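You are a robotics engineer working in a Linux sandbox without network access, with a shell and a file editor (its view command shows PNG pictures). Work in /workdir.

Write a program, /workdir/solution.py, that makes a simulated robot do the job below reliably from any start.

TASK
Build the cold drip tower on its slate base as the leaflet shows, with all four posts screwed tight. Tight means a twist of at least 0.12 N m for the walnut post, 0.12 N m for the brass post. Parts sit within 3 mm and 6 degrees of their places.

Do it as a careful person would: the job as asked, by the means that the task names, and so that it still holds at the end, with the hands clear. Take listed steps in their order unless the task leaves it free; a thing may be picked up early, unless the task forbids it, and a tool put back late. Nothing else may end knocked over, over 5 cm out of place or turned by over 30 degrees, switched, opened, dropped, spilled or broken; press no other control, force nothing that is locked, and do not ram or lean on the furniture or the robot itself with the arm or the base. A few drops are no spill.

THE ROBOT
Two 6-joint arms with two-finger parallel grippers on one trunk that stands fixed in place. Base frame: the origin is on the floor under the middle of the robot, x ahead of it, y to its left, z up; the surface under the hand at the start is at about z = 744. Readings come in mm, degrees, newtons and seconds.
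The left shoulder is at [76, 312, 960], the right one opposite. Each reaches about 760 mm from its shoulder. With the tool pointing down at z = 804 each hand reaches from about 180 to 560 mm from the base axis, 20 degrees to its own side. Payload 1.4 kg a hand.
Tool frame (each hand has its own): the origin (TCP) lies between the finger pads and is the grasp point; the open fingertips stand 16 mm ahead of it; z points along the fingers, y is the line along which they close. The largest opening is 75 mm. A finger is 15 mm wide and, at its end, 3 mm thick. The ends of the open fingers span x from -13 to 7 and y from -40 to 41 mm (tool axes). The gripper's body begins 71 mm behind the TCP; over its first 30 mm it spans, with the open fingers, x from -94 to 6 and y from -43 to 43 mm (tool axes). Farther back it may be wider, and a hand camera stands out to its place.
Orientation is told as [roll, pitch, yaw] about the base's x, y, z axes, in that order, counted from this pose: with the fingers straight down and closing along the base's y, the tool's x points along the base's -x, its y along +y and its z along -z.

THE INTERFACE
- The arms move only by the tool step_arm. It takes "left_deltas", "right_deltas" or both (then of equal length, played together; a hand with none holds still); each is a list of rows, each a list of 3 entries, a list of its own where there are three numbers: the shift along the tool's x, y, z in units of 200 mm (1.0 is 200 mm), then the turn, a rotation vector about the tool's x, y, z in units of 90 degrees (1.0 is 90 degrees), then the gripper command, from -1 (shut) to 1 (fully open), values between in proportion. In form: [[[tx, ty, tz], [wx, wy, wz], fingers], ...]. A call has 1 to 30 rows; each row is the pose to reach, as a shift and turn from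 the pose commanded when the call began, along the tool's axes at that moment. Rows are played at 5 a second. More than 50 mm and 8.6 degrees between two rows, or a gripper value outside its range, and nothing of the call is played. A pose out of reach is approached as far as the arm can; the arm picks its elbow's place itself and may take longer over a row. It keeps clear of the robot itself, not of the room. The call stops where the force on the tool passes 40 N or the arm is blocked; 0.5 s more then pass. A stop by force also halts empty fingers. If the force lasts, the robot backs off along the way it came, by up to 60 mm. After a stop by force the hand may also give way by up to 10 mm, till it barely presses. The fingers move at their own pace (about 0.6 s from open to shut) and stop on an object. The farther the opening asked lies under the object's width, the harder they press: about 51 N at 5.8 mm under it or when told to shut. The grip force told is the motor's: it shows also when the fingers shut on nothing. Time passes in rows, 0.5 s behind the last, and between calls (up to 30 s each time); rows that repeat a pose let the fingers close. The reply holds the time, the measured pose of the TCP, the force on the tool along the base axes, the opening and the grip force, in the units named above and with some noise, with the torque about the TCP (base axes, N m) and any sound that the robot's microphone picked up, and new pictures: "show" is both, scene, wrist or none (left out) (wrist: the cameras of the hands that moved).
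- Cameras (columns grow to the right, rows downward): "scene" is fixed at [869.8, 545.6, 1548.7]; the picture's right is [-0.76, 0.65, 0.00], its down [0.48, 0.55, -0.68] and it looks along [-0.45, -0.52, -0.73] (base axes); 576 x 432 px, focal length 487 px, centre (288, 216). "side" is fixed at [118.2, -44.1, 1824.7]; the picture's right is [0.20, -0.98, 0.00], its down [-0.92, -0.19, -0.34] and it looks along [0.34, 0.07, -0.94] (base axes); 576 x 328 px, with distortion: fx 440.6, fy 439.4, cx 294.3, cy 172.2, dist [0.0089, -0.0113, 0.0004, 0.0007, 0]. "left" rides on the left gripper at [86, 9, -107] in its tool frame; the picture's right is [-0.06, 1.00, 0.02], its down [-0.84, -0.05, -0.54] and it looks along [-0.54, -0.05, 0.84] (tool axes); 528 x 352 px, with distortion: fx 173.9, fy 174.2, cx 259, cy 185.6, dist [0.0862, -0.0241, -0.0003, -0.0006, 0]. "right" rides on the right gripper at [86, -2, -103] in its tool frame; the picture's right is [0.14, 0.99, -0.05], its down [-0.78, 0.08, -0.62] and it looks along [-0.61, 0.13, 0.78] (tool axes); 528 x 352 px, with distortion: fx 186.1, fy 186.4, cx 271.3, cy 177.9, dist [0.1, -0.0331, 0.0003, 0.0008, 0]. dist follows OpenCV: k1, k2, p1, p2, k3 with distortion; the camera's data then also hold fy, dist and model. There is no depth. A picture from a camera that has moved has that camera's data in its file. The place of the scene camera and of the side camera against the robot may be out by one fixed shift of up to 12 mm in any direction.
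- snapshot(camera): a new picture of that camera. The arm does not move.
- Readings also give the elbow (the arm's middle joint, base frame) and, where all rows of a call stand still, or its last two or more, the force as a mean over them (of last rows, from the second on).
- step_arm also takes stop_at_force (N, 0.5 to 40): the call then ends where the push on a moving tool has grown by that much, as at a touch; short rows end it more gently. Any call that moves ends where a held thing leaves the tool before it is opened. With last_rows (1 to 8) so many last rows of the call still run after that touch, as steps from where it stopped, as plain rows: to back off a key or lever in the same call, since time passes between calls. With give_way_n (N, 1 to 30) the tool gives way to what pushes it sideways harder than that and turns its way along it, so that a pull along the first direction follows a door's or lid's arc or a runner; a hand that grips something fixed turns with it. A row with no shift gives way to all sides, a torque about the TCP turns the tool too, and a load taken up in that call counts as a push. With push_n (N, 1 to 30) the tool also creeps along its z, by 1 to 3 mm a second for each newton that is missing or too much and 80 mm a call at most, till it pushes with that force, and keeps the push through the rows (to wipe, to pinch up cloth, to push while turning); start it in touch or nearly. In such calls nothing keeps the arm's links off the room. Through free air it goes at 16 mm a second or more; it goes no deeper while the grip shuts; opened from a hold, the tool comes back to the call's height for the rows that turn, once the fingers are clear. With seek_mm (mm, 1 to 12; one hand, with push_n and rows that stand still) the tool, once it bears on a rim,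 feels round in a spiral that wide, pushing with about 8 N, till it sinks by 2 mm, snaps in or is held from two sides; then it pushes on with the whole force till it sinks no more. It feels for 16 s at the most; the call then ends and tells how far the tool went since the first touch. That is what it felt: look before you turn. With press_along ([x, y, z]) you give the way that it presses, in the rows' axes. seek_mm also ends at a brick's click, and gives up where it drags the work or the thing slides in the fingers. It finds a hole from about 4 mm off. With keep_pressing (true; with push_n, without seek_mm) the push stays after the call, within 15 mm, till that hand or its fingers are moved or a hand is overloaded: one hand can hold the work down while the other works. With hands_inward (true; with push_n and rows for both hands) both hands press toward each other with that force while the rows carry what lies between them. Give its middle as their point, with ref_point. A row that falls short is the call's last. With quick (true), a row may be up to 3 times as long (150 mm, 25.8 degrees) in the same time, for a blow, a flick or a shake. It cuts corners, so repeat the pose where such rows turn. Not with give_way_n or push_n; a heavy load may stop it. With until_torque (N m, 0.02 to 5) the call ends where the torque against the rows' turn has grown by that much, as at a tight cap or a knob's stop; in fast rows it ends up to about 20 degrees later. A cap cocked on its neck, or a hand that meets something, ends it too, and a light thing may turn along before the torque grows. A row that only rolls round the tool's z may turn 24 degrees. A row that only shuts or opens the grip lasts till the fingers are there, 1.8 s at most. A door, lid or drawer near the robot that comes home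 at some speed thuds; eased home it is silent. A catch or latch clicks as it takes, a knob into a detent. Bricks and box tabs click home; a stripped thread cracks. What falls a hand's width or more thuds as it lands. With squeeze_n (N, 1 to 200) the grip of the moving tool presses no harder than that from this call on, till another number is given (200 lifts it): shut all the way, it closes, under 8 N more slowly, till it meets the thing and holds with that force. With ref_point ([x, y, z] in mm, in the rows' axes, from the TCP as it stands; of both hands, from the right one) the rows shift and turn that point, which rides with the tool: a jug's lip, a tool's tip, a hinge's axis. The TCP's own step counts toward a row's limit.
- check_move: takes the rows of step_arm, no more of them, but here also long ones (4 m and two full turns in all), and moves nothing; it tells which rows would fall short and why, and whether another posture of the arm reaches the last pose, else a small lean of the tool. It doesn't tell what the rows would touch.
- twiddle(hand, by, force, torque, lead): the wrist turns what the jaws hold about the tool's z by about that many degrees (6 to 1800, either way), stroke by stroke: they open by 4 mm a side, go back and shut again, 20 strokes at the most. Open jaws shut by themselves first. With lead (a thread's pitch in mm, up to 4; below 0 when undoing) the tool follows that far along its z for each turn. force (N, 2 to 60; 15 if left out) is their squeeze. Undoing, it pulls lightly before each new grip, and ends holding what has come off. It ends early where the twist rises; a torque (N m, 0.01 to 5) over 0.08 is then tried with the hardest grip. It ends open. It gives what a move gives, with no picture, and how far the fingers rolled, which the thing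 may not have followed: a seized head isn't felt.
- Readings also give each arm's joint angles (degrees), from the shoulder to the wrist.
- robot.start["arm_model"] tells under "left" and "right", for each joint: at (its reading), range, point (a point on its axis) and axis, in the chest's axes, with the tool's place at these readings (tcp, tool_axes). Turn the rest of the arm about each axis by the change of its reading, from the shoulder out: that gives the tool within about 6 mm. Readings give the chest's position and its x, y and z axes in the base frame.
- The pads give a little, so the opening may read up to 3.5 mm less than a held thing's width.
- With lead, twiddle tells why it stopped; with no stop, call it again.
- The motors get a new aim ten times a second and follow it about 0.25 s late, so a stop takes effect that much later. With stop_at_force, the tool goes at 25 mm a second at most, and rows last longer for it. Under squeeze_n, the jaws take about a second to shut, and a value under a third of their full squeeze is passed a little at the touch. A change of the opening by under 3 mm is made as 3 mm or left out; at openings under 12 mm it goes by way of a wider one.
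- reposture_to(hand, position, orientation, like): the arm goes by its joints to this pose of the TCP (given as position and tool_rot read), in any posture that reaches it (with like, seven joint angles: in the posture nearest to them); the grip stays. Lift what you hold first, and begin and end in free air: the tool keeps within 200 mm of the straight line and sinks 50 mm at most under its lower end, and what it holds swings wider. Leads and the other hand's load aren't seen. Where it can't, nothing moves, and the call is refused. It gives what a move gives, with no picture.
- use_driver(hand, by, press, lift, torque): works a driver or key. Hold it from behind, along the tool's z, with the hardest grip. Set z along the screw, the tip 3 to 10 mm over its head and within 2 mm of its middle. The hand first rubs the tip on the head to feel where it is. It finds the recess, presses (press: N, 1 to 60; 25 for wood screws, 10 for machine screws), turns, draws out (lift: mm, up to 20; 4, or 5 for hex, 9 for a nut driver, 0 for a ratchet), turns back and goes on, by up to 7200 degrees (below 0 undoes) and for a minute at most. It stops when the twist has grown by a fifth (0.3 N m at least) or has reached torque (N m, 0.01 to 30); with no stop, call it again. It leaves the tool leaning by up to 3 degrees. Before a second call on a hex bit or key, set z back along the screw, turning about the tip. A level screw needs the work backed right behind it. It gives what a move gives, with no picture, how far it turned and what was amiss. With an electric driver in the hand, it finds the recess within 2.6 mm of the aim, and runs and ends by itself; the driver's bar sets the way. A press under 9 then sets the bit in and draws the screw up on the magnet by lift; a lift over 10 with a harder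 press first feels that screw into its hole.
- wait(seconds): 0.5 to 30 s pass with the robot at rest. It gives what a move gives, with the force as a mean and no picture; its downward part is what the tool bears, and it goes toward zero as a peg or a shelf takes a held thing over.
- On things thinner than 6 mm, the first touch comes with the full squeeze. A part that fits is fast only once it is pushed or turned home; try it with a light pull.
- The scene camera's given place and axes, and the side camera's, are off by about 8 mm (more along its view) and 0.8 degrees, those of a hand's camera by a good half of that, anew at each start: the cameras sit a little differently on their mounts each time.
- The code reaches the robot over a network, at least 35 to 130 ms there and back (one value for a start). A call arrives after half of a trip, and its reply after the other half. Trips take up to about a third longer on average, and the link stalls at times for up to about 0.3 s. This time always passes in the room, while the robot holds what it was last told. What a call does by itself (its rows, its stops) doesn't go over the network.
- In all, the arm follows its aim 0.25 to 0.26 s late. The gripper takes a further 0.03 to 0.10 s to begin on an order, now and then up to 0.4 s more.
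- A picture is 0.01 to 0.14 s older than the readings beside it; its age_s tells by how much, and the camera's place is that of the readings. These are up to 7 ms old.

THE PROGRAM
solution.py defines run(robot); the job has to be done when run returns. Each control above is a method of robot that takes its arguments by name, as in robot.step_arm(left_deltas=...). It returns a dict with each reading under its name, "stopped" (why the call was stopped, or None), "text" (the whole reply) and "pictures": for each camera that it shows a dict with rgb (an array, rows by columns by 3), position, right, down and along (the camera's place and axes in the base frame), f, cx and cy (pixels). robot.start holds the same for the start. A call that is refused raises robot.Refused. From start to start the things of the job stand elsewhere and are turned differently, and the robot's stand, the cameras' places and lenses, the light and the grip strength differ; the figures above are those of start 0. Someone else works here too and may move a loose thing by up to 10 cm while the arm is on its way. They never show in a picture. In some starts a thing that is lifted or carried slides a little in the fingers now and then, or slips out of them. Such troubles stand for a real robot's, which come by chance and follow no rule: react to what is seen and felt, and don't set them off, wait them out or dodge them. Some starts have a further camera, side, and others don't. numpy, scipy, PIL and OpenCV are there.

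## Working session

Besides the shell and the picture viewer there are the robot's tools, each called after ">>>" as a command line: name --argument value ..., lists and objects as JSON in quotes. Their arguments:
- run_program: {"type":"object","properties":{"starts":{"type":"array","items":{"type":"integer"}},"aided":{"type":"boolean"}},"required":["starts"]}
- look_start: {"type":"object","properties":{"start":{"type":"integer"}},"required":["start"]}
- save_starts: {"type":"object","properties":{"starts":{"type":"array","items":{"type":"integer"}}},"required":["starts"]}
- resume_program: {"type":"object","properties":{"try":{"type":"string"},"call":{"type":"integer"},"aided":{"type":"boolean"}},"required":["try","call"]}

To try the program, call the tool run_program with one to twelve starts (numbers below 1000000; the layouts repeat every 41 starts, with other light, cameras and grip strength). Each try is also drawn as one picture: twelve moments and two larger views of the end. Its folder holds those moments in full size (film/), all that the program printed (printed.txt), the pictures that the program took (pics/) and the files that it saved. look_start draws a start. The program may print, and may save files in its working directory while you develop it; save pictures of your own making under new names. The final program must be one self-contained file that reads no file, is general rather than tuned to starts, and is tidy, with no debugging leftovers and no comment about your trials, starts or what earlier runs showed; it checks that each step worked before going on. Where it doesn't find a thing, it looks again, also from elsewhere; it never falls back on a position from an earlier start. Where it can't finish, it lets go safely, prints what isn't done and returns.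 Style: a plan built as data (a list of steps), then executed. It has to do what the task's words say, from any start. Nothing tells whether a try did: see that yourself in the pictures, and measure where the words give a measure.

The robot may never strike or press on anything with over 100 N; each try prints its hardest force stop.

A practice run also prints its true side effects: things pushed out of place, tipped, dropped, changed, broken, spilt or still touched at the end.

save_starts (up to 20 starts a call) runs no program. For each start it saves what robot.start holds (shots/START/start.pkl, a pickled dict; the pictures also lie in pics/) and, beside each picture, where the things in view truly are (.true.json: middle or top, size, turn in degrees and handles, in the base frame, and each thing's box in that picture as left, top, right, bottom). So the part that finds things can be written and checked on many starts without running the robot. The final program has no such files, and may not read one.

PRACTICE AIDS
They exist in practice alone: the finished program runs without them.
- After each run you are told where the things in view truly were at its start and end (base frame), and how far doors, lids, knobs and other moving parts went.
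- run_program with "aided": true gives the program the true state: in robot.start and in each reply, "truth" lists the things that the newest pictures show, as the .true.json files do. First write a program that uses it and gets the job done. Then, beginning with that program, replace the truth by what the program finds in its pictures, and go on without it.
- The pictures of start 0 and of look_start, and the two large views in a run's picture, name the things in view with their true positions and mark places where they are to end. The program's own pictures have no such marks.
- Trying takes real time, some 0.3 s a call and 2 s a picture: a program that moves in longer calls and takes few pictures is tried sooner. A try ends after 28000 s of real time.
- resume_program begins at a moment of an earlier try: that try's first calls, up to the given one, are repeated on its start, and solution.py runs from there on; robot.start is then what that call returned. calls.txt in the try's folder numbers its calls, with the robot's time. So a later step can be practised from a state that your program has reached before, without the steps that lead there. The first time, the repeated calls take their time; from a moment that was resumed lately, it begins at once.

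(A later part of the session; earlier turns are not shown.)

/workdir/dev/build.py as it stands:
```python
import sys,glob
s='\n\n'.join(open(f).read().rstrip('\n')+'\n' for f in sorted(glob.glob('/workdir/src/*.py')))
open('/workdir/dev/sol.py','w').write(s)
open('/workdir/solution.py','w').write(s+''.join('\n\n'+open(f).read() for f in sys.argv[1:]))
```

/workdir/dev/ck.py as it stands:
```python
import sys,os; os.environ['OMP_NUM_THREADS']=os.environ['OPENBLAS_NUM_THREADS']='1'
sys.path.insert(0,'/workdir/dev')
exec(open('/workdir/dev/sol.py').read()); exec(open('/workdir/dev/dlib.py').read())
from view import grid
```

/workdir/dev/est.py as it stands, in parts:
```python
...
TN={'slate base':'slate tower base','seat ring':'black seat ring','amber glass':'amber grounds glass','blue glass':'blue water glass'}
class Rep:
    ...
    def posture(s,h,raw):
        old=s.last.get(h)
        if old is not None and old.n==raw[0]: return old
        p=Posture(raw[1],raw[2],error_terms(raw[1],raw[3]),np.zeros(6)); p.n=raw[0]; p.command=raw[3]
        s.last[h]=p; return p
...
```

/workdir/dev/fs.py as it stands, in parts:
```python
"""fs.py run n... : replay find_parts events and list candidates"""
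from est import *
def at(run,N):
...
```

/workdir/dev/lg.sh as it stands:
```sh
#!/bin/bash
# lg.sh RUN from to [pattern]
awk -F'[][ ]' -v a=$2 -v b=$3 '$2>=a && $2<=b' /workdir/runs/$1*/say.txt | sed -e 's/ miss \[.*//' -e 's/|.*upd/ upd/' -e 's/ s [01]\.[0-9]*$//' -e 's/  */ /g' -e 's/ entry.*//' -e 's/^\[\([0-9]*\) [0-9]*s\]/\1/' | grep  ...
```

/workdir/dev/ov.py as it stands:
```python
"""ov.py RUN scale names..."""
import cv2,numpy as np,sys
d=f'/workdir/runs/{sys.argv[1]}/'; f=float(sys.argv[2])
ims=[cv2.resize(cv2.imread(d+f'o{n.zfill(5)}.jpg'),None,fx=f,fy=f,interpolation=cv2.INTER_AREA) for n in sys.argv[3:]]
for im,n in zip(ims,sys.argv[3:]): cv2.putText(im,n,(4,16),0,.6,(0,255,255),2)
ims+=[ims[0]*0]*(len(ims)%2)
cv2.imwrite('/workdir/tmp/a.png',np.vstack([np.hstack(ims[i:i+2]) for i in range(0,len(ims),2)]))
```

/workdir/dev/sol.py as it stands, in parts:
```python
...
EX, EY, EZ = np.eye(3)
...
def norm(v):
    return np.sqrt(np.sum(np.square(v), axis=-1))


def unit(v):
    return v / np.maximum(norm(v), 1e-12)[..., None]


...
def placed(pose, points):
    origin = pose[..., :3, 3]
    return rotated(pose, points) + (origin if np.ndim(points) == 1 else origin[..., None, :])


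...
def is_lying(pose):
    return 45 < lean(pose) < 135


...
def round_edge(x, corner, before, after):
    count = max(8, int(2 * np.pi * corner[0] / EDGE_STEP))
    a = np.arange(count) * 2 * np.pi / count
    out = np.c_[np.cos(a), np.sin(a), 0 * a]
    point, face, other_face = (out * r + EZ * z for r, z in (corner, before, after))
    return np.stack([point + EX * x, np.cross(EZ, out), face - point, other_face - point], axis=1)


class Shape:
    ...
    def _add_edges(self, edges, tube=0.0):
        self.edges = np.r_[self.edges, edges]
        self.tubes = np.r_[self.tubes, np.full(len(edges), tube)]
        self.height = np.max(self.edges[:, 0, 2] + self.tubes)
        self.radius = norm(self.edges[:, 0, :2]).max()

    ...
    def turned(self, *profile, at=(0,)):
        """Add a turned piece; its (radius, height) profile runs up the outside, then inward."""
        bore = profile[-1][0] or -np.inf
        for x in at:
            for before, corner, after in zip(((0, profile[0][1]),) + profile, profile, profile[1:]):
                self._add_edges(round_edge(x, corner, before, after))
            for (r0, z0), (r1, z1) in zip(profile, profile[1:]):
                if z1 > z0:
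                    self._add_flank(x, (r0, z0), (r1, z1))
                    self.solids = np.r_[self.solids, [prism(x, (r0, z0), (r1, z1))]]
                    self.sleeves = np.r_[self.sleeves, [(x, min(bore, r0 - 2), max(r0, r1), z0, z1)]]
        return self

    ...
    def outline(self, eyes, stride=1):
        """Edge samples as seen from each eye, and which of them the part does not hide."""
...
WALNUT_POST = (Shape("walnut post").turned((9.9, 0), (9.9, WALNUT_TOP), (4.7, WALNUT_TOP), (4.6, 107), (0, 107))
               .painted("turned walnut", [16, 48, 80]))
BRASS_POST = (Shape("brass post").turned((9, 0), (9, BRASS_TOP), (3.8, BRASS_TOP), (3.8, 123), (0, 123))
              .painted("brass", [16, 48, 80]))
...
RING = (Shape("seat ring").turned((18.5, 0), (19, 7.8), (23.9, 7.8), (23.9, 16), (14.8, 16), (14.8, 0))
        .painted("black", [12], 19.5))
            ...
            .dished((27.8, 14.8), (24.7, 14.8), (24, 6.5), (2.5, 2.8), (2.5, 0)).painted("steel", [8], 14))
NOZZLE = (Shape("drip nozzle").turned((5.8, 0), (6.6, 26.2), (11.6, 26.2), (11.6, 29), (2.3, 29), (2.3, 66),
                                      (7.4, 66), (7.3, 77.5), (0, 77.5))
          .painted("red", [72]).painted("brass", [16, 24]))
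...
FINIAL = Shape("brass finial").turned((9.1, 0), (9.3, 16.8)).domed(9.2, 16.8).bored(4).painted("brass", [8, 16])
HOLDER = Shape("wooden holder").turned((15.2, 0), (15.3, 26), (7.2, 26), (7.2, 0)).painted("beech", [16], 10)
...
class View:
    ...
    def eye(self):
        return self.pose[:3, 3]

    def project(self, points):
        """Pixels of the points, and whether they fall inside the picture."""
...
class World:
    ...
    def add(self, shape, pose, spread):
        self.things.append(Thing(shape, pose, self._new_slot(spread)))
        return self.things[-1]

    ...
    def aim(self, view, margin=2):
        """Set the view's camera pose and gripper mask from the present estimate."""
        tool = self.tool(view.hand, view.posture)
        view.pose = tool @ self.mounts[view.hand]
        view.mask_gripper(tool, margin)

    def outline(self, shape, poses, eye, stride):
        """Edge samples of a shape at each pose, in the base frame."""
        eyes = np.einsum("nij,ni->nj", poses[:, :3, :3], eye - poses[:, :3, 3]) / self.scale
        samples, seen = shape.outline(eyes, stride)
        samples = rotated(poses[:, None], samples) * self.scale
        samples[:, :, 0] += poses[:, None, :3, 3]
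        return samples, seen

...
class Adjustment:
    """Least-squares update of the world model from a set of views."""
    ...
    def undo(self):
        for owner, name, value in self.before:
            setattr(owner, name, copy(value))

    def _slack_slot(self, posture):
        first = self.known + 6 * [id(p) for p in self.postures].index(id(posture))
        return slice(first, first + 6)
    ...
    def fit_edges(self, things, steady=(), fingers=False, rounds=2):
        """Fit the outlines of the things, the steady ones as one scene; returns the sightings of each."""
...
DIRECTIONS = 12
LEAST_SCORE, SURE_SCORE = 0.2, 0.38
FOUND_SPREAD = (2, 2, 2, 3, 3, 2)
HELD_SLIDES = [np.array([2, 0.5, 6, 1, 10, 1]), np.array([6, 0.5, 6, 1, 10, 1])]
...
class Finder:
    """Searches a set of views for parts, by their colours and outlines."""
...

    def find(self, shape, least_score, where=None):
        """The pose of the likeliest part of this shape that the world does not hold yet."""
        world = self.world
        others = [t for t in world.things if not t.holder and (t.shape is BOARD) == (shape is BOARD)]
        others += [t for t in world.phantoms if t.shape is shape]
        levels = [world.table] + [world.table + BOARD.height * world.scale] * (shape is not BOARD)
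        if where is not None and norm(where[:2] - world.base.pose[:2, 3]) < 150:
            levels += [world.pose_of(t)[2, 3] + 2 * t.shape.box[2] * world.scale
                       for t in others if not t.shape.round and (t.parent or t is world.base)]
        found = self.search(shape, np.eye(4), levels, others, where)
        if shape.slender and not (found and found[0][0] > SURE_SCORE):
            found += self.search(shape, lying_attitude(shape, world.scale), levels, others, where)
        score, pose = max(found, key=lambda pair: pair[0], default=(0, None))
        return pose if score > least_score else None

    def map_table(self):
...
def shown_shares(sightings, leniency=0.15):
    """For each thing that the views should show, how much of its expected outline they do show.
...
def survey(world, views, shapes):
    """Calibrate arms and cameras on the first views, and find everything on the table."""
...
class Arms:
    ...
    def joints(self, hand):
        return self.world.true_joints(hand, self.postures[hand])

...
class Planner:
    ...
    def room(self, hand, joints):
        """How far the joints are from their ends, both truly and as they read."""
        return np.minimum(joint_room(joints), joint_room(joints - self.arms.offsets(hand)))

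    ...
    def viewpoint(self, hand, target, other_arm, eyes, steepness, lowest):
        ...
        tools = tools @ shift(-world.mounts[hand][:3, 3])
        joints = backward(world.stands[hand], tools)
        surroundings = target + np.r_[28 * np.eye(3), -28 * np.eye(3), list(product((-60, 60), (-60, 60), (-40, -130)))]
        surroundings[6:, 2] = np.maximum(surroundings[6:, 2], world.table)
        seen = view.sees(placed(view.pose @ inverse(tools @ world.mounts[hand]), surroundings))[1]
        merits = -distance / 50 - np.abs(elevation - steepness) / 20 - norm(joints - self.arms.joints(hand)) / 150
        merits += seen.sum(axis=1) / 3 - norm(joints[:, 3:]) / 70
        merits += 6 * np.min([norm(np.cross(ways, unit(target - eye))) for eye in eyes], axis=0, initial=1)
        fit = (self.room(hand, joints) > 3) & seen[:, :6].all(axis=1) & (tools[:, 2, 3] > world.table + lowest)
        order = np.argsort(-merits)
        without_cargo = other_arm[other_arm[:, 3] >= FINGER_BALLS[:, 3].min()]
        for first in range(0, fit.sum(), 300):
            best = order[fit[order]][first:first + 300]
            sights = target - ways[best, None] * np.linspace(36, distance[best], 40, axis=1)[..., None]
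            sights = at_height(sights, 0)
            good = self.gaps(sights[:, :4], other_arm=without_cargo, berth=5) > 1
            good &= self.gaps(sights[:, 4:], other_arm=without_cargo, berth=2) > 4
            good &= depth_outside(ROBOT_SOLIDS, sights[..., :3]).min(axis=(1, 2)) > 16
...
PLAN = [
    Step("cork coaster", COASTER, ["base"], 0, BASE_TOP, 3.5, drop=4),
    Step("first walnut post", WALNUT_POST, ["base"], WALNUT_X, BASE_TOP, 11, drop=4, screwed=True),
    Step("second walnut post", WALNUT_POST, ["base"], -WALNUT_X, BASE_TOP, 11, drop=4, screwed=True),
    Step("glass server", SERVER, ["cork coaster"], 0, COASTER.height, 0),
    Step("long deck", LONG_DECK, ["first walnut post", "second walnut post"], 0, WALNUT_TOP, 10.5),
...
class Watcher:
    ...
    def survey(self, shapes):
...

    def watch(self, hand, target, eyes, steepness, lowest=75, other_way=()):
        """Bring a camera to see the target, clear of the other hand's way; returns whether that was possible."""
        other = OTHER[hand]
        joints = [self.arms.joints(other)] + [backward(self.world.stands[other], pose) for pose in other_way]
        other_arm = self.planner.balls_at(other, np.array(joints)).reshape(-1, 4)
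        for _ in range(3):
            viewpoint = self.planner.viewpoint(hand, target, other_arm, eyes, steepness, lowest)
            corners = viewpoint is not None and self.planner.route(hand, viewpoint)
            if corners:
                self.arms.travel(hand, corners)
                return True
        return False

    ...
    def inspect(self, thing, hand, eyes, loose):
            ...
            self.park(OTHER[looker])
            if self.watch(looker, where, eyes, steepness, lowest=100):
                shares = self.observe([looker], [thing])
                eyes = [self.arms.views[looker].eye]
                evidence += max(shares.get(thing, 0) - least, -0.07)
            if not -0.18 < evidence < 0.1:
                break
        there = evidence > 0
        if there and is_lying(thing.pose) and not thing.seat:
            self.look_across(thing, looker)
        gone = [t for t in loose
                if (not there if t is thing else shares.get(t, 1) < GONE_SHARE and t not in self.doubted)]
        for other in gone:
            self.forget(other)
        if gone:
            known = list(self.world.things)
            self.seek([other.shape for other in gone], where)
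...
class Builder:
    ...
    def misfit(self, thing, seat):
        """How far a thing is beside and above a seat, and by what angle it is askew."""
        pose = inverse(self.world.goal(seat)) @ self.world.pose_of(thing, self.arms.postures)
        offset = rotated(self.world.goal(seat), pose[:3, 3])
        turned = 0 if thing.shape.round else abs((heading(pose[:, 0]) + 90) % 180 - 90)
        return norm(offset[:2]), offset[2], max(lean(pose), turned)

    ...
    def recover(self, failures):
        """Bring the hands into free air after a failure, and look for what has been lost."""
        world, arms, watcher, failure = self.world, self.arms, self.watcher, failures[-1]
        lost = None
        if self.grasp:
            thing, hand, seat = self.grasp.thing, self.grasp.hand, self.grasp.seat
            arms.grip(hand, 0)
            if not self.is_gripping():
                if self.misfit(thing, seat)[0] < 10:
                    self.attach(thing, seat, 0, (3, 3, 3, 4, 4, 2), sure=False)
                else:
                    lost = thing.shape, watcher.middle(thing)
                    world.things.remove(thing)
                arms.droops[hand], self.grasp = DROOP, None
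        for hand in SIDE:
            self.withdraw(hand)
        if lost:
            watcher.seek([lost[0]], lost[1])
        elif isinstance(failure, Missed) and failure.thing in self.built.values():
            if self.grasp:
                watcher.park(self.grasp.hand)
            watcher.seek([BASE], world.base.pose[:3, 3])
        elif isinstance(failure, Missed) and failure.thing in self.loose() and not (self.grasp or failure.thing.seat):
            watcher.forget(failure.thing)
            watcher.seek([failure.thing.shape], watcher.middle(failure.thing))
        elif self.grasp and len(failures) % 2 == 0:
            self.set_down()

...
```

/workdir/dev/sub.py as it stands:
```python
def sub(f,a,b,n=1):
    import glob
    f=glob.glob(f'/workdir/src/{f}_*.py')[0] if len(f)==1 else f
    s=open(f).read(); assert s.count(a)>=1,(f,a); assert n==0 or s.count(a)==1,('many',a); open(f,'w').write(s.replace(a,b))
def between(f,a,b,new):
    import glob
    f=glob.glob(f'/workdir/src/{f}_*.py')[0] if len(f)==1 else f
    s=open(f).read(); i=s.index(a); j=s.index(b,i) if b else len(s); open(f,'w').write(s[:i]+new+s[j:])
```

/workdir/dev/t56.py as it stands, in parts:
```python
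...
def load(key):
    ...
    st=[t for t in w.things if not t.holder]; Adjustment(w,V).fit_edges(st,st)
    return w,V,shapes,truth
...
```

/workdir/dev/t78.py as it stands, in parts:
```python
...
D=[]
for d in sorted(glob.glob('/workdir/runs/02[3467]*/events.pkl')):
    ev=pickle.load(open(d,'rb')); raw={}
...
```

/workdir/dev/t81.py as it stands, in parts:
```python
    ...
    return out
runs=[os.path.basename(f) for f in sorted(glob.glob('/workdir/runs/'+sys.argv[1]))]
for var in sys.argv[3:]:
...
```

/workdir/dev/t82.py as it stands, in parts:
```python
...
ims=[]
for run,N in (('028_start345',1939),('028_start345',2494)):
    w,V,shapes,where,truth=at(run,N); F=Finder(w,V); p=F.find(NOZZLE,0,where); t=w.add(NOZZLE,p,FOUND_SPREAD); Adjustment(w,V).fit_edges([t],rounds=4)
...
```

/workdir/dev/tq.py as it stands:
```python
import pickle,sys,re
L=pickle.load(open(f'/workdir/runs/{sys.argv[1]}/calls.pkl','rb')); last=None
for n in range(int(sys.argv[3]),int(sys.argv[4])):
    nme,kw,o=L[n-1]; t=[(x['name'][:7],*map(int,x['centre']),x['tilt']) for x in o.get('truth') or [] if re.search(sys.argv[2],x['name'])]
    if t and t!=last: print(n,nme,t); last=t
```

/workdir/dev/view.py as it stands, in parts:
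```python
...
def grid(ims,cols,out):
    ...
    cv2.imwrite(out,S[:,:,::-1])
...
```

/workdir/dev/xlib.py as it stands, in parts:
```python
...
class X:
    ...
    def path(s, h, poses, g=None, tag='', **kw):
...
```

View /workdir/tmp/a.png

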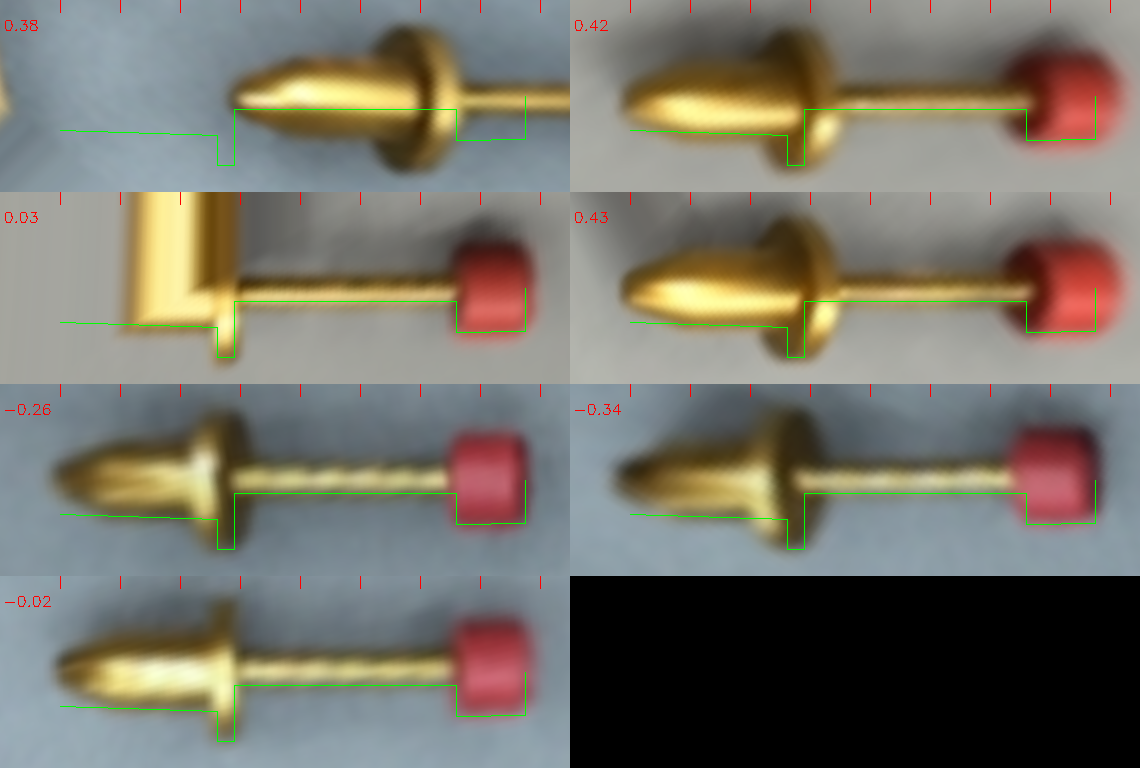

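```bash
cd /workdir; python3 - <<'E'
import sys; sys.path.insert(0,'/workdir/dev')
from sub import *
sub('b','''turned((5.8, 0), (6.6, 26.2), (11.6, 26.2), (11.6, 29), (2.3, 29), (2.3, 66),
                                      (7.4, 66), (7.3, 77.5), (0, 77.5))''','''turned((2.5, 0), (6.2, 9), (6.4, 25.8), (11.6, 25.8), (11.6, 29), (2.3, 29),
                                      (2.3, 65.8), (7.4, 65.8), (7.3, 77.5), (0, 77.5))''')
sub('b','''                self._add_edges(round_edge(x, corner, before, after))
            for (r0''','''                if unit(np.subtract(corner, before)) @ unit(np.subtract(after, corner)) < 0.8:
                    self._add_edges(round_edge(x, corner, before, after))
            for (r0''')
E
python3 dev/build.py; cd dev; cat > t83.py <<'E'
from fs import *
import multiprocessing as mp
def confirm(w,V,shape,pose):
    earlier=Adjustment(w,V); t=w.add(shape,pose,FOUND_SPREAD)
    S=Adjustment(w,V).fit_edges([t],rounds=3); sh=shown_shares(S,1).get(t,0); w.things.remove(t); earlier.undo()
    for v in V: w.aim(v)
    return sh,t.pose
def one(a):
    run,N=a
    try: w,V,shapes,where,truth=at(run,N)
    except Exception as e: return f'{run} {N} ERR {e!r}'
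    sh=shapes[0]; F=Finder(w,V); old=F.search; C=[]
    T=[np.array(x['centre']) for x in truth if x['name']==TN.get(sh.name,sh.name)]
    if not T: return f'{run[-3:]} {N} {sh.name} no truth'
    def search(*a): r=old(*a); C.extend(r); return r
    F.search=search; F.find(sh,0,where); C.sort(key=lambda c:-c[0]); out=[]; done=[]
    for s,p in C:
        m=placed(p,EZ*sh.height*w.scale/2)
        if s<.12 or len(done)>3 or any(norm(m-d)<25 for d in done): continue
        done.append(m); q,p2=confirm(w,V,sh,p); e=min(norm(placed(p2,EZ*sh.height*w.scale/2)-T))
        out.append(f"{'L' if is_lying(p) else ''}{s:.2f}/{q:.2f}"+(f'*{e:.0f}' if e<20 else ''))
    return f"{run[-3:]} {N} {sh.name[-8:]} {'near' if where is not None else 'all'} {len(V)}: "+' '.join(out)
J=[]
for f in sorted(glob.glob('/workdir/runs/'+sys.argv[1])):
    N=[e[1] for e in pickle.load(open(f+'/events.pkl','rb')) if e[0]=='find_parts']; J+=[(os.path.basename(f),n) for n in N[:5]]
for x in mp.Pool(2).imap(one,J): print(x,flush=True)
E
time timeout 570 python3 t83.py '02[678]*'
```

```text
250 1391 spreader near 8: 0.39/0.62*7
255 1671 ort deck near 8: 0.37/0.93*3 0.17/0.47
260 126  coaster near 8: 0.49/0.76*8 0.14/0.72 0.12/0.36
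266 619 s server near 8: 0.35/0.64*11 L0.16/0.27 L0.16/0.25 L0.16/0.19
266 686 s server all 21: 0.36/0.68*11 L0.28/0.46 L0.22/0.35 L0.21/0.59
266 728 s server near 8: 0.38/0.61*11 L0.19/0.23 L0.18/0.24 L0.18/0.25
266 786 s server all 18: 0.34/0.68*11 L0.29/0.36 L0.26/0.45 L0.24/0.53
269 587 s server near 8: 0.46/0.59*6 0.13/0.26 0.12/0.33 0.12/0.24
276 553 e filter near 8: 0.57/0.88*15
276 1609 eat ring near 4: 0.54/0.96*11
283 664 spreader near 4: 0.47/0.59*8 0.27/0.30*17
283 1679 eat ring near 4: 0.65/0.94*4
283 1854 p nozzle near 4: L0.35/0.71*9
283 1915 p nozzle all 19: L0.29/0.67*10 L0.13/0.43 L0.12/0.33
026_start283 1978 ERR IndexError('list index out of range')
284 164 brass post no truth
285 1826 s finial near 4: L0.26/0.50 L0.22/0.52 L0.20/0.45 0.18/0.40
285 1881 s finial all 17: 0.39/0.79*4 0.23/0.39 0.21/0.47 0.21/0.43
287 1351 eat ring near 4: 0.62/0.92*8
287 2070 s finial near 4: 0.61/0.97*9
299 544 s server near 4: 0.37/0.70*11 L0.19/0.31 0.18/0.40 L0.18/0.29
299 617 s server all 23: 0.46/0.67*13 0.19/0.42 0.17/0.32 0.13/0.28
306 1296 ue glass near 8: 0.51/0.72*17
306 1517 ort deck near 4: 0.46/0.93*16 0.18/0.43 0.15/0.46 0.15/0.45
309 1577 s finial near 4: 0.64/0.98*4
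309 1987 s finial near 4: 0.63/0.95*4
322 579 er glass near 4: 0.42/0.62*8 0.18/0.38*11
322 725 brass post no truth
328 1422 e filter near 4: 0.58/0.79*11
331 1553 spreader near 4: 0.51/0.75*7 0.19/0.39 0.13/0.33
331 1684 spreader near 4: 0.51/0.77*7
331 2100 ut cover near 4: 0.55/0.86*8
333 1958 s finial near 4: L0.26/0.71 L0.24/0.48 L0.23/0.48 L0.21/0.52
333 2007 s finial all 15: 0.46/0.72*4 0.21/0.51 0.16/0.47 0.16/0.38
339 1086 brass post no truth
339 1416 er glass near 4: 0.50/0.70*5
345 1503 ort deck near 8: 0.59/0.97*6 0.27/0.51 0.24/0.54
345 1819 p nozzle near 4: L0.26/0.61*13
345 1874 p nozzle all 17: L0.41/0.74*5
345 1939 p nozzle near 4: L0.24/0.64*6 L0.14/0.44
345 2002 p nozzle all 19: L0.42/0.73*3
347 685 s server near 8: L0.27/0.37 0.22/0.70*11 L0.20/0.29 0.18/0.36
347 749 s server all 20: L0.27/0.43 L0.27/0.43 L0.25/0.38 L0.24/0.35
347 784 s server near 4: L0.27/0.35 L0.25/0.39 L0.23/0.34 L0.22/0.31
347 859 s server all 23: L0.24/0.36 L0.23/0.39 L0.22/0.35 0.21/0.71*13
347 895 s server near 4: L0.27/0.42 L0.26/0.39 L0.25/0.42 L0.25/0.39
359 1476 p nozzle near 4: 0.53/0.82*4
361 1752 s finial near 4: L0.54/0.79*5 0.23/0.44 0.15/0.27
368 1558 s finial near 4: 0.61/0.91*10
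real	1m16.820s
user	2m27.172s
sys	0m1.529s
```

```bash
cd /workdir/dev; cat > t84.py <<'E'
from fs import *
ims=[]
for N,M in ((1819,1874),(1939,2002)):
    w,V,shapes,where,truth=at('028_start345',M); p=Finder(w,V).find(NOZZLE,0,where); t=w.add(NOZZLE,p,FOUND_SPREAD); Adjustment(w,V).fit_edges([t],rounds=4); p=t.pose
    w,V,shapes,where,truth=at('028_start345',N); print([nm(t) for t in w.things if not t.parent])
    for v in V:
        s,seen=w.outline(NOZZLE,p[None],v.eye,1); im=v.rgb.copy()
        for q in v.project(s[seen][:,0])[0]: cv2.circle(im,tuple(np.rint(q).astype(int).tolist()),0,(0,255,0))
        ims.append(cv2.resize(im,None,fx=.8,fy=.8,interpolation=cv2.INTER_AREA)); print(v.hand,v.posture.joints.round(),v.posture.slack.round(1),v.eye.round())
grid(ims,3,'/workdir/tmp/a.png')
E
python3 t84.py; cd ..; bash dev/lg.sh 028_start345 1780 1905 'obs|plan|ENDS|settle|grip|FAIL|SEEK' | cut -c1-150
```

```text
['slate_base', 'board', 'board', 'walnut_cover', 'brass_finial', 'wooden_holder', 'brass_finial']
right [  2.  55. -50.  76.  -1.  -7.] [-0.2  0.3  0.2 -0.  -0.2  0.3] [ 449. -309. 1006.]
right [ 11.  54. -48.  70. -18.  67.] [0.1 0.  0.1 0.  0.2 0. ] [ 506. -130.  972.]
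right [-15.  49. -40.  50.  25. -46.] [-0.2  0.3  0.3  0.5 -0.4  0.1] [ 512. -474.  960.]
right [-14.  12.  22.  16.   5. -10.] [ 0.1 -0.3 -0.1  0.1  0.3  0.1] [ 355. -390.  949.]
['slate_base', 'board', 'board', 'walnut_cover', 'brass_finial', 'wooden_holder', 'brass_finial']
right [ -4.  56. -52.  70.  -7.  33.] [-0.  -0.1 -0.1 -0.2 -0.2 -0.1] [ 490. -281.  993.]
right [-22.  36.  -8.  24.  38. -48.] [-0.1  0.  -0.1 -0.1 -0.1  0.4] [ 483. -497.  912.]
right [-3.  3. 34.  9. -3.  2.] [ 0.1  0.3 -0.1 -0.3 -0.   0.1] [ 330. -320.  938.]
right [ -7.  31. -11.  45.   8. -26.] [-0.1 -0.2  0.   0.4 -0.1  0.1] [ 421. -394.  987.]
1784 obs r drip_nozzle=0.25 upd [0. 0. 0. 0. 0. 0.]
1787 obs r drip_nozzle=0.25 upd [ 0. 0. 0. 0. 0. -0.]
1796 obs l drip_nozzle=0.66 upd [ 0.8 -2.5 0.7 -2. 0.2 1.5]
1803 obs r drip_nozzle=0.54 upd [ 2.4 0.2 -0.4 -3.5 -0.5 0.1]
1819 SEEK ['drip nozzle'] [ 578.41 -292.76 742.69] -> []
1874 SEEK ['drip nozzle'] None -> [('drip_nozzle', array([ 543., -303., 748.]), 96)]
1874 plan drip_nozzle [ 543. -303. 748.] lean 96 right tilt 114 grip 0 merit -44.0 RELAY
1877 obs r drip_nozzle=0.67 upd [-1.7 -0.9 0.2 -0.5 -0.2 -0.6]
1886 ENDS drip_nozzle [np.float64(0.17), np.float64(0.15)] FLIPPED
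1886 plan drip_nozzle [ 614. -285. 741.] lean 83 right tilt -36 grip 0 merit -31.9 RELAY
1891 obs r drip_nozzle=0.64 upd [-2. -0.3 -2.4 -0.2 2.7 -0.6]
1895 settle r [-1.1 0.6 -1. -0. 0.3 0. ]
1896 obs r drip_nozzle=0.69 upd [-0.4 0.1 -0.1 0. 0.4 -0.1]
1900 settle r [ 0.6 -0.1 0.1 -0. -0.1 -0. ]
1902 grip r 0 {'squeeze_n': 30.0} -> 0.0 0.1
1902 FAILED the fingers did not close on the drip nozzle in carry_out>bring>take
```

View /workdir/tmp/a.png

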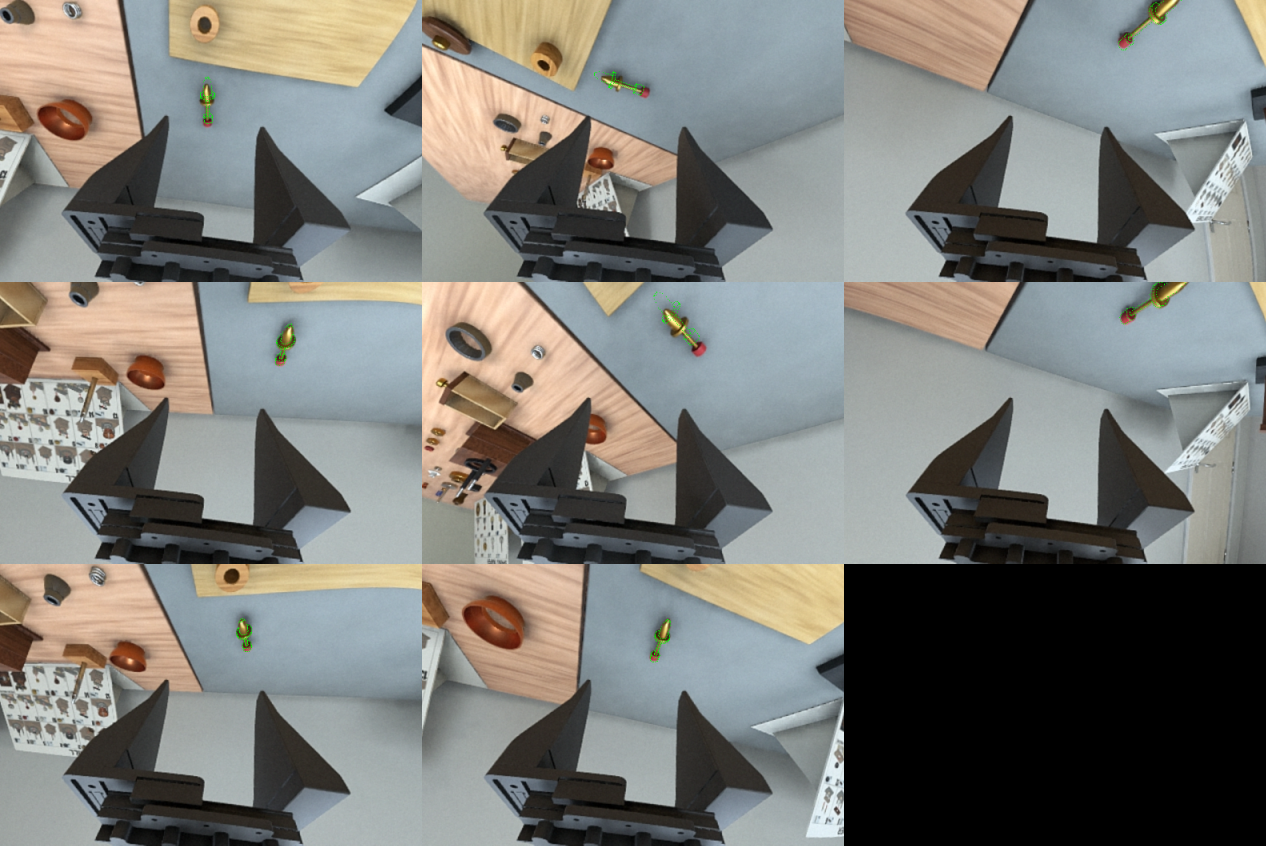

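```bash
cd /workdir; sed -n 226,262p src/b_shapes.py | grep -n "painted" | cut -c1-160; python3 - <<'E'
import sys; sys.path.insert(0,'/workdir/dev')
from sub import *
sub('d','''        score, pose = max(found, key=lambda pair: pair[0], default=(0, None))
        return pose if score > least_score else None
''','''        rated = []
        for score, pose in sorted(found, key=lambda pair: -pair[0]):
            if score > PLAIN_SCORE:
                return pose
            if score > 0.9 * LEAST_SCORE and len(rated) < 8 and all(norm((pose - p)[:3, 3]) > 20 for _, p in rated):
                rated.append((score + self.share(shape, pose) - USUAL_SHARE, pose))
        score, pose = max(rated, key=lambda pair: pair[0], default=(0, None))
        return pose if score > least_score else None
''')
sub('d','''    def find(self, shape, least_score, where=None):
        """The pose of the likeliest part of this shape that the world does not hold yet."""
''','''    def share(self, shape, pose):
        """How much of a part's outline the views show when it is fitted closely, starting from this pose."""
        earlier = Adjustment(self.world, self.views)
        thing = self.world.add(shape, pose, FOUND_SPREAD)
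        shares = shown_shares(Adjustment(self.world, self.views).fit_edges([thing], rounds=3), 1)
        self.world.things.remove(thing)
        earlier.undo()
        return shares.get(thing, 0)

    def find(self, shape, least_score, where=None):
        """The pose of the likeliest part of this shape that the world does not hold yet; doubtful ones are fitted first."""
''')
sub('d','''LEAST_SCORE, SURE_SCORE = 0.2, 0.38
''','''LEAST_SCORE, SURE_SCORE, PLAIN_SCORE = 0.2, 0.38, 0.45
USUAL_SHARE = 0.5
''')
sub('c','''            setattr(owner, name, copy(value))
''','''            setattr(owner, name, copy(value))
        for view in self.views:
            self.world.aim(view)
''')
sub('h','if there and is_lying(thing.pose) and not thing.seat:','if there and is_lying(thing.pose) and not thing.seat and thing.shape is not NOZZLE:')
sub('h','lowest=75, other_way','lowest=0, other_way')
sub('f','''        fit = (self.room(hand, joints) > 3) & seen[:, :6].all(axis=1) & (tools[:, 2, 3] > world.table + lowest)
''','''        fit = (self.room(hand, joints) > 3) & seen[:, :6].all(axis=1) & (tools[:, 2, 3] > world.table + max(lowest, 75))
        fit &= target[2] - ways[:, 2] * distance > world.table + 1.2 * lowest
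''')
sub('i','if self.misfit(thing, seat)[0] < 10:','if self.misfit(thing, seat)[0] < 7:')
E
python3 dev/build.py; cat dev/t55.py; cat dev/cache.py; ls tmp/cache 2>/dev/null | wc -l
```

```text
2:BOARD = (Shape("board").slab(269.3, 269.3, 10).painted("board", [10], spots=product((-120, -45, 45, 120), repeat=2))
3:         .painted("table", [0], spots=[(x, y) for a in (-152, 152) for b in (-90, 90) for x, y in ((a, b), (b, a))]))
6:        .painted("slate", [17], spots=product((-80, -40, 0, 40, 80), (-47, 47))))
9:             .painted("walnut", [9], spots=product((-75, -38, 38, 75), (-18, 18))))
11:              .painted("walnut", [9], spots=product((-55, -28, 28, 55), (-18, 18))))
12:COASTER = Shape("cork coaster").turned((28.4, 0), (28.4, 9), (0, 9)).painted("cork", [7], 20)
14:               .painted("turned walnut", [16, 48, 80]))
16:              .painted("brass", [16, 48, 80]))
18:          .glazed((23.2, 4.2), (25.6, 69.8)).painted("glass", [24, 48]))
20:        .painted("black", [12], 19.5))
22:               .glazed((24.5, GLASS_FLOOR), (24.5, 65.7)).painted("amber", [24, 48]))
24:              .glazed((24.5, GLASS_FLOOR), (24.5, 79.7)).painted("blue", [24, 48]))
26:          .painted("white", [4], 15))
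28:            .dished((27.8, 14.8), (24.7, 14.8), (24, 6.5), (2.5, 2.8), (2.5, 0)).painted("steel", [8], 14))
31:          .painted("red", [72]).painted("brass", [16, 24]))
33:         .painted("walnut", [10], 19).painted("brass", [20]))
34:FINIAL = Shape("brass finial").turned((9.1, 0), (9.3, 16.8)).domed(9.2, 16.8).bored(4).painted("brass", [8, 16])
35:HOLDER = Shape("wooden holder").turned((15.2, 0), (15.3, 26), (7.2, 26), (7.2, 0)).painted("beech", [16], 10)
"""t55.py shape half zoom key... : state and zoomed overlay"""
from ck import *
ims=[]; H=int(sys.argv[2]); Z=int(sys.argv[3])
exec(os.environ.get('X',''))
for k in sys.argv[4:]:
    a=undump(f'/workdir/tmp/k{k}.pkl'); w,V=a[:2]; r=track(*a)
    print(k,round(w.scale,3),' '.join(f'{nm(t)[:9]}{twist_between(t.home,t.pose)[:3].round(1)}{r.get(t,0):.2f}' for t in w.things if t.parent and t.shape in (LONG_DECK,RING,AMBER_GLASS,SPREADER,FILTER,BLUE_GLASS)))
    t=([t for t in a[3]+a[2] if t.shape.name==sys.argv[1]])[0]
    for v in V:
        c=v.project(placed(w.pose_of(t,v.postures),EZ*t.shape.height/2))[0].round()
        im=cv2.resize(cv2.getRectSubPix(v.rgb,(2*H+1,2*H+1),tuple(map(float,c))),None,fx=Z,fy=Z,interpolation=cv2.INTER_CUBIC)
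        for u in set(a[3]+[t]):
            for s in LAST['S'].get(u,[]):
                if s.view is v:
                    for p,q in zip(s.pixels+s.normals*s.moved[:,None],s._matches(s.moved,.8).max(1)):
                        cv2.circle(im,tuple(np.rint((p-c+H+.5)*Z-.5).astype(int).tolist()),1,((0,255,0) if u is t else (0,255,255)) if q>.3 else (255,0,255),-1)
        im=im[::-1,::-1].copy(); cv2.putText(im,f'{k}{v.hand[0]}',(3,14),0,.5,(255,0,0)); ims.append(im)
grid(ims,3,'/workdir/tmp/a.png')
"""cache.py RUN n... : states before these tracks"""
from est import *
R=Rep(sys.argv[1]); N=[int(a) for a in sys.argv[2:]]; now=[0]
ns=iter([n for name,n,a in R.ev if name=='track'])
import est
old=est.track
def tr(*a):
    n=next(ns)
    if n in N: dump(a,f'/workdir/tmp/k{sys.argv[1].split("start")[1]}_{n}.pkl')
    return old(*a)
est.track=tr
for _ in R.play(max(N)+.5): pass
0
```

```bash
cd /workdir/dev; cat > sv.py <<'E'
"""sv.py pattern : survey against the truth, old and new rating"""
from est import *
import multiprocessing as mp,time,est
NEW=Finder.share
def one(run):
    out=[]
    for k,f in enumerate((lambda *a:USUAL_SHARE,NEW)):
        if k==0 and 'new' in sys.argv: continue
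        Finder.share=f; R=Rep(run); a=[e[2] for e in R.ev if e[0]=='survey'][0]; w=R.w; t0=time.time()
        survey(w,[R.view(r) for r in a[0]],[p.shape for p in PLAN]); truth=[e[2][6] for e in R.ev if e[0]=='track'][0]+R.start['truth']
        g=lambda t:placed(t.pose,EZ*t.shape.height*w.scale/2); bad=[]; left=[p.shape for p in PLAN]+[HOLDER]
        for t in w.things[3:]:
            left.remove(t.shape); T=[x['centre'] for x in truth if x['name']==TN.get(t.shape.name,t.shape.name)]
            if t.shape in (WALNUT_POST,BRASS_POST,HOLDER):
                if is_lying(t.pose): bad.append('lying '+nm(t))
            elif not T or min(norm(g(t)-T))>22: bad.append(nm(t)+str(g(t).round()[:2])+('?' if len({tuple(x) for x in T})<1+(t.shape in (RING,FINIAL)) else ''))
        out.append(' '.join(bad+['-'+s.name for s in left])+f' {time.time()-t0:.0f}s')
    return run[-3:]+' '+' > '.join(out)
for x in mp.Pool(2).imap(one,[os.path.basename(f) for f in sorted(glob.glob('/workdir/runs/'+sys.argv[1]))]): print(x,end='; ',flush=True)
E
python3 sv.py '02[5678]*'
```

```text
multiprocessing.pool.RemoteTraceback: 
"""
Traceback (most recent call last):
  File "/workdir/dev/sv.py", line 9, in one
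    Finder.share=f; R=Rep(run); a=[e[2] for e in R.ev if e[0]=='survey'][0]; w=R.w; t0=time.time()
                      ~~~^^^^^
  File "/workdir/dev/est.py", line 8, in __init__
    s.dir=sorted(glob.glob(f'/workdir/runs/{run}*'))[0]; s.ev=pickle.load(open(s.dir+'/events.pkl','rb')); s.fresh=fresh
                                                                          ~~~~^^^^^^^^^^^^^^^^^^^^^^^^^^
FileNotFoundError: [Errno 2] No such file or directory: '/workdir/runs/025_start209/events.pkl'
"""

The above exception was the direct cause of the following exception:

Traceback (most recent call last):
  File "/workdir/dev/sv.py", line 19, in <module>
    for x in mp.Pool(2).imap(one,[os.path.basename(f) for f in sorted(glob.glob('/workdir/runs/'+sys.argv[1]))]): print(x,end='; ',flush=True)
             ~~~~~~~~~~~~~~~^^^^^^^^^^^^^^^^^^^^^^^^^^^^^^^^^^^^^^^^^^^^^^^^^^^^^^^^^^^^^^^^^^^^^^^^^^^^^^^^^^^^
FileNotFoundError: [Errno 2] No such file or directory: '/workdir/runs/025_start209/events.pkl'
```

```bash
cd /workdir/dev; time timeout 575 python3 sv.py '02[678]*'
```

```text
250  47s >  49s; 255  43s >  46s; 256  50s >  49s; 260  45s >  51s; 266  46s >  49s; 269  41s >  45s; 276  41s >  46s; 283  41s >  49s; 284  47s >  49s; 285 brass_finial[ 372. -504.] 47s > brass_finial[ 604. -524.] 61s; 287  50s >  50s; 289  41s >  47s; 
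real	9m35.015s
user	0m0.258s
sys	0m0.056s
```

```bash
cd /workdir/dev; pkill -f sv.py; (python3 sv.py '02[78]_start3*' new > ../tmp/sv.txt 2>&1 &); cd ..; bash dev/lg.sh 028_start345 1440 1600 'obs|plan|FAIL|SEEK|grip|DONE|STEP|settle' | cut -c1-140 | head -48; python3 dev/tq.py 028_start345 'short' 30 1530 | head
```

```text
1443 obs lr drip_spreader=0.66 amber_glass=0.68 upd [ 0.1 0. -0.4 -0.2 0.1 0.2]
1449 obs lr drip_spreader=0.66 upd [-0.5 0.5 -0.6 0.1 -0.5 0. ]
1449 DONE drip spreader 75 s
1449 STEP short deck
1449 plan short_deck [228. 84. 733.] lean 0 left tilt -126 grip 0 merit -inf 
1454 obs l short_deck=0.98 upd [-0.7 0.8 0. -0. -0.1 -0.3]
1454 plan short_deck [228. 84. 733.] lean 0 left tilt -126 grip 0 merit -inf 
1454 FAILED no hand can take the short deck to its place in carry_out>bring>take
1454 plan short_deck [228. 84. 733.] lean 0 left tilt -126 grip 0 merit -inf 
1457 obs l short_deck=0.98 upd [ 0. 0.4 0.4 0.1 -0. 0. ]
1457 plan short_deck [228. 85. 733.] lean 0 left tilt -126 grip 0 merit -inf 
1457 FAILED no hand can take the short deck to its place in carry_out>bring>take
1457 plan short_deck [228. 85. 733.] lean 0 left tilt -126 grip 0 merit -inf 
1460 obs l short_deck=0.99 upd [-0.2 0.4 0.4 0.1 -0. -0. ]
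1460 plan short_deck [228. 85. 734.] lean 0 right tilt -18 grip 1 merit -80.9 RELAY
1469 obs r short_deck=0.17 upd [-0.2 -0.1 -0. -0. 0. -0.1]
1469 FAILED the short deck is not seen where it should be in carry_out>bring>take>expect
1503 SEEK ['short deck'] [227.34 85.22 739.78] -> [('short_deck', array([218., 56., 733.]), 0)]
1503 plan short_deck [218. 56. 733.] lean 0 left tilt -126 grip 0 merit -inf 
1506 obs l short_deck=0.97 upd [-0.3 0.1 0.2 -0. -0. -0. ]
1506 plan short_deck [217. 56. 733.] lean 0 left tilt -126 grip 0 merit -inf 
1506 FAILED no hand can take the short deck to its place in carry_out>bring>take
1506 plan short_deck [217. 56. 733.] lean 0 left tilt -12 grip 1 merit -59.3 RELAY
1509 obs l short_deck=0.97 upd [ 0.3 0.1 0.2 -0. 0. 0. ]
1509 plan short_deck [218. 56. 733.] lean 0 left tilt -12 grip 1 merit -58.8 RELAY
1514 obs l short_deck=0.99 upd [-0.7 -0.6 -0. -0. -0. 0.1]
1518 settle l [ 0.3 -1.2 0.2 0. 0.1 -0.1]
1519 obs l short_deck=-1.00 upd [-0. -0. 0. 0. -0. 0.]
1523 settle l [ 1.4 -1.7 0.3 -0.1 -0.2 -0. ]
1525 settle l [ 0.3 -1.2 0.1 -0.1 0. -0. ]
1527 grip l 0 {'squeeze_n': 50} -> 58.6 44.0
1530 obs l short_deck=0.99 upd [-0.1 0. 0.3 0. 0.1 0.1]
1538 obs lr short_deck=0.88 board=0.95 upd [-0.1 -0. -0.4 0.2 0.1 0.1]
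1540 settle l [ 0.3 -1.9 -0.6 -0.4 0.1 0. ]
1542 obs lr short_deck=0.89 board=0.96 upd [-0.1 -0.1 0. -0.1 -0. -0.1]
1544 settle l [-0.7 0.1 -0.3 -0.2 0. 0.2]
1546 obs lr short_deck=0.88 board=0.95 upd [ 0.1 0. -0. 0. -0. 0. ]
1550 obs lr short_deck=0.90 board=0.95 upd [ 0.5 0.1 -0.2 -0. -0.1 -0.1]
1556 obs lr short_deck=0.90 upd [-1.3 0.2 0. 0.3 0.1 0.1]
1556 plan short_deck [322. 336. 742.] lean 0 left tilt 42 grip 0 merit -1.6 
1563 obs l short_deck=0.98 upd [-0.8 0.1 0.4 -0. -0.2 0.4]
1563 plan short_deck [321. 336. 743.] lean 0 left tilt 12 grip 0 merit -10.5 RELAY
1568 obs l short_deck=0.98 upd [ 0.2 -0.7 -0. -0.1 -0. -0.2]
1572 settle l [ 1.1 -2.2 0.8 -0. -0.1 -0.1]
1573 obs l short_deck=0.99 upd [-0.1 -0.6 0.1 -0.1 -0. -0.1]
1577 settle l [ 1.2 -0.9 0.9 -0.1 -0.1 0.1]
1579 settle l [ 1.8 -0.4 1.6 -0. -0.3 0.2]
1581 settle l [ 1. -1. 0.2 0.1 0. -0.1]
30 step_arm [('short d', 232, 83, 736, 0)]
1468 step_arm [('short d', 222, 54, 736, 0)]
1527 step_arm [('short d', 222, 53, 736, 0)]
1529 step_arm [('short d', 231, 53, 780, 0)]
```

```bash
cd /workdir; bash dev/lg.sh 028_start359 505 545 | cut -c1-150; bash dev/lg.sh 028_start333 150 164 | cut -c1-150;  bash dev/lg.sh 028_start333 444 454 | cut -c1-150; python3 dev/ov.py 028_start333 0.6 162l 163r 452l 453r 2>&1 | tail -1; ls runs/028_start333/o016* runs/028_start333/o045*
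```

```text
506 grip r 0 {'squeeze_n': 17} -> 18.5 19.2
510 follow r 26 [-0.4 0.5 -1.7 -0.2 0.2 0.3] tz 0.09
516 follow r 28 [-1.5 -0.7 -2. -0.3 0.3 -0.4] tz -0.04
517 obs r walnut_post=0.77 slate_base=0.91 upd [-0. -0. -0.9 -0. -0. 0. ]
519 grip r 0 {'squeeze_n': 42} -> 18.2 34.3
521 follow r 3 [-1. 1.4 -1.5 0.1 0.3 -0.1] tz 0.08
523 grip r 0 {'squeeze_n': 17} -> 18.5 18.9
527 FAILED the right arm was stopped: stopped in row 14 (right hand): the held thing left the tool; the commanded pose is now the measured one in carr
533 follow r 10 [ 0.3 -0.8 -1.6 -0. 0.1 -0.3] tz 0.07
533 sweep right 224 6.0
537 travel r 1 [466. -41. 888.] [-1.9 -2.4 -3.1 -0.4 0.9 0. ]
540 obs r walnut_post=0.63 slate_base=0.91 upd [ 0.2 0. -0.9 0. -0. 0. ]
542 follow r 7 [ 0.1 -0.4 -1.7 0. -0.1 -0.4] tz 0.1
544 follow r 3 [ 1.2 -0.1 1. 0.4 -0.1 -0.4] tz 0.04
153 follow r 10 [-0.3 -0.9 -1.7 -0.5 0.3 -0.2] tz 0.09
155 obs rl cork_coaster=0.88 upd [-1.9 1.2 -0.1 -1.3 -0.2 -0. ]
155 MISFIT cork_coaster free [-2.2 0.5 0.2] askew 1.3
155 EXAMINE cork_coaster
159 travel l 3 [558. 134. 896.] [ 1. 0.7 -0.7 0.1 -0.1 0.4]
161 travel r 1 [346. 64. 830.] [ 1.2 0.8 0.4 0. -0.1 -0.1]
163 obs lr cork_coaster=0.38 slate_base=0.41 upd [-0. 0. -0. 0. 0. 0.]
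163 FAILED the slate base is not seen where it should be in carry_out>bring>examine>expect
444 follow l 2 [ 1.1 0.3 0.8 -0. -0.5 -0.1] tz -0.07
446 follow l 7 [ 0.2 0.5 0.5 -0.5 -0.1 0.4] tz -0.09
447 obs l walnut_post=0.72 slate_base=0.89 upd [-0.2 0. -0.6 0. -0. 0. ]
447 EXAMINE walnut_post
449 travel l 1 [400. 79. 845.] [-2.1 -0.6 -0.5 -0.1 0.4 -0.1]
451 travel r 1 [560. 53. 843.] [-0.6 1.9 1.2 -0.3 -0.1 -0.1]
453 obs lr walnut_post=0.59 slate_base=0.47 upd [-0.6 1.1 0.4 -0.1 0.3 -0. ]
453 FAILED the slate base is not seen where it should be in carry_out>screw>examine>expect

runs/028_start333/o0163l.jpg
runs/028_start333/o0163r.jpg
runs/028_start333/o0453l.jpg
runs/028_start333/o0453r.jpg
```

```bash
cd /workdir; python3 dev/ov.py 028_start333 0.55 163l 163r 453l 453r 2>&1 | tail -1
```

```text
(no output)
```

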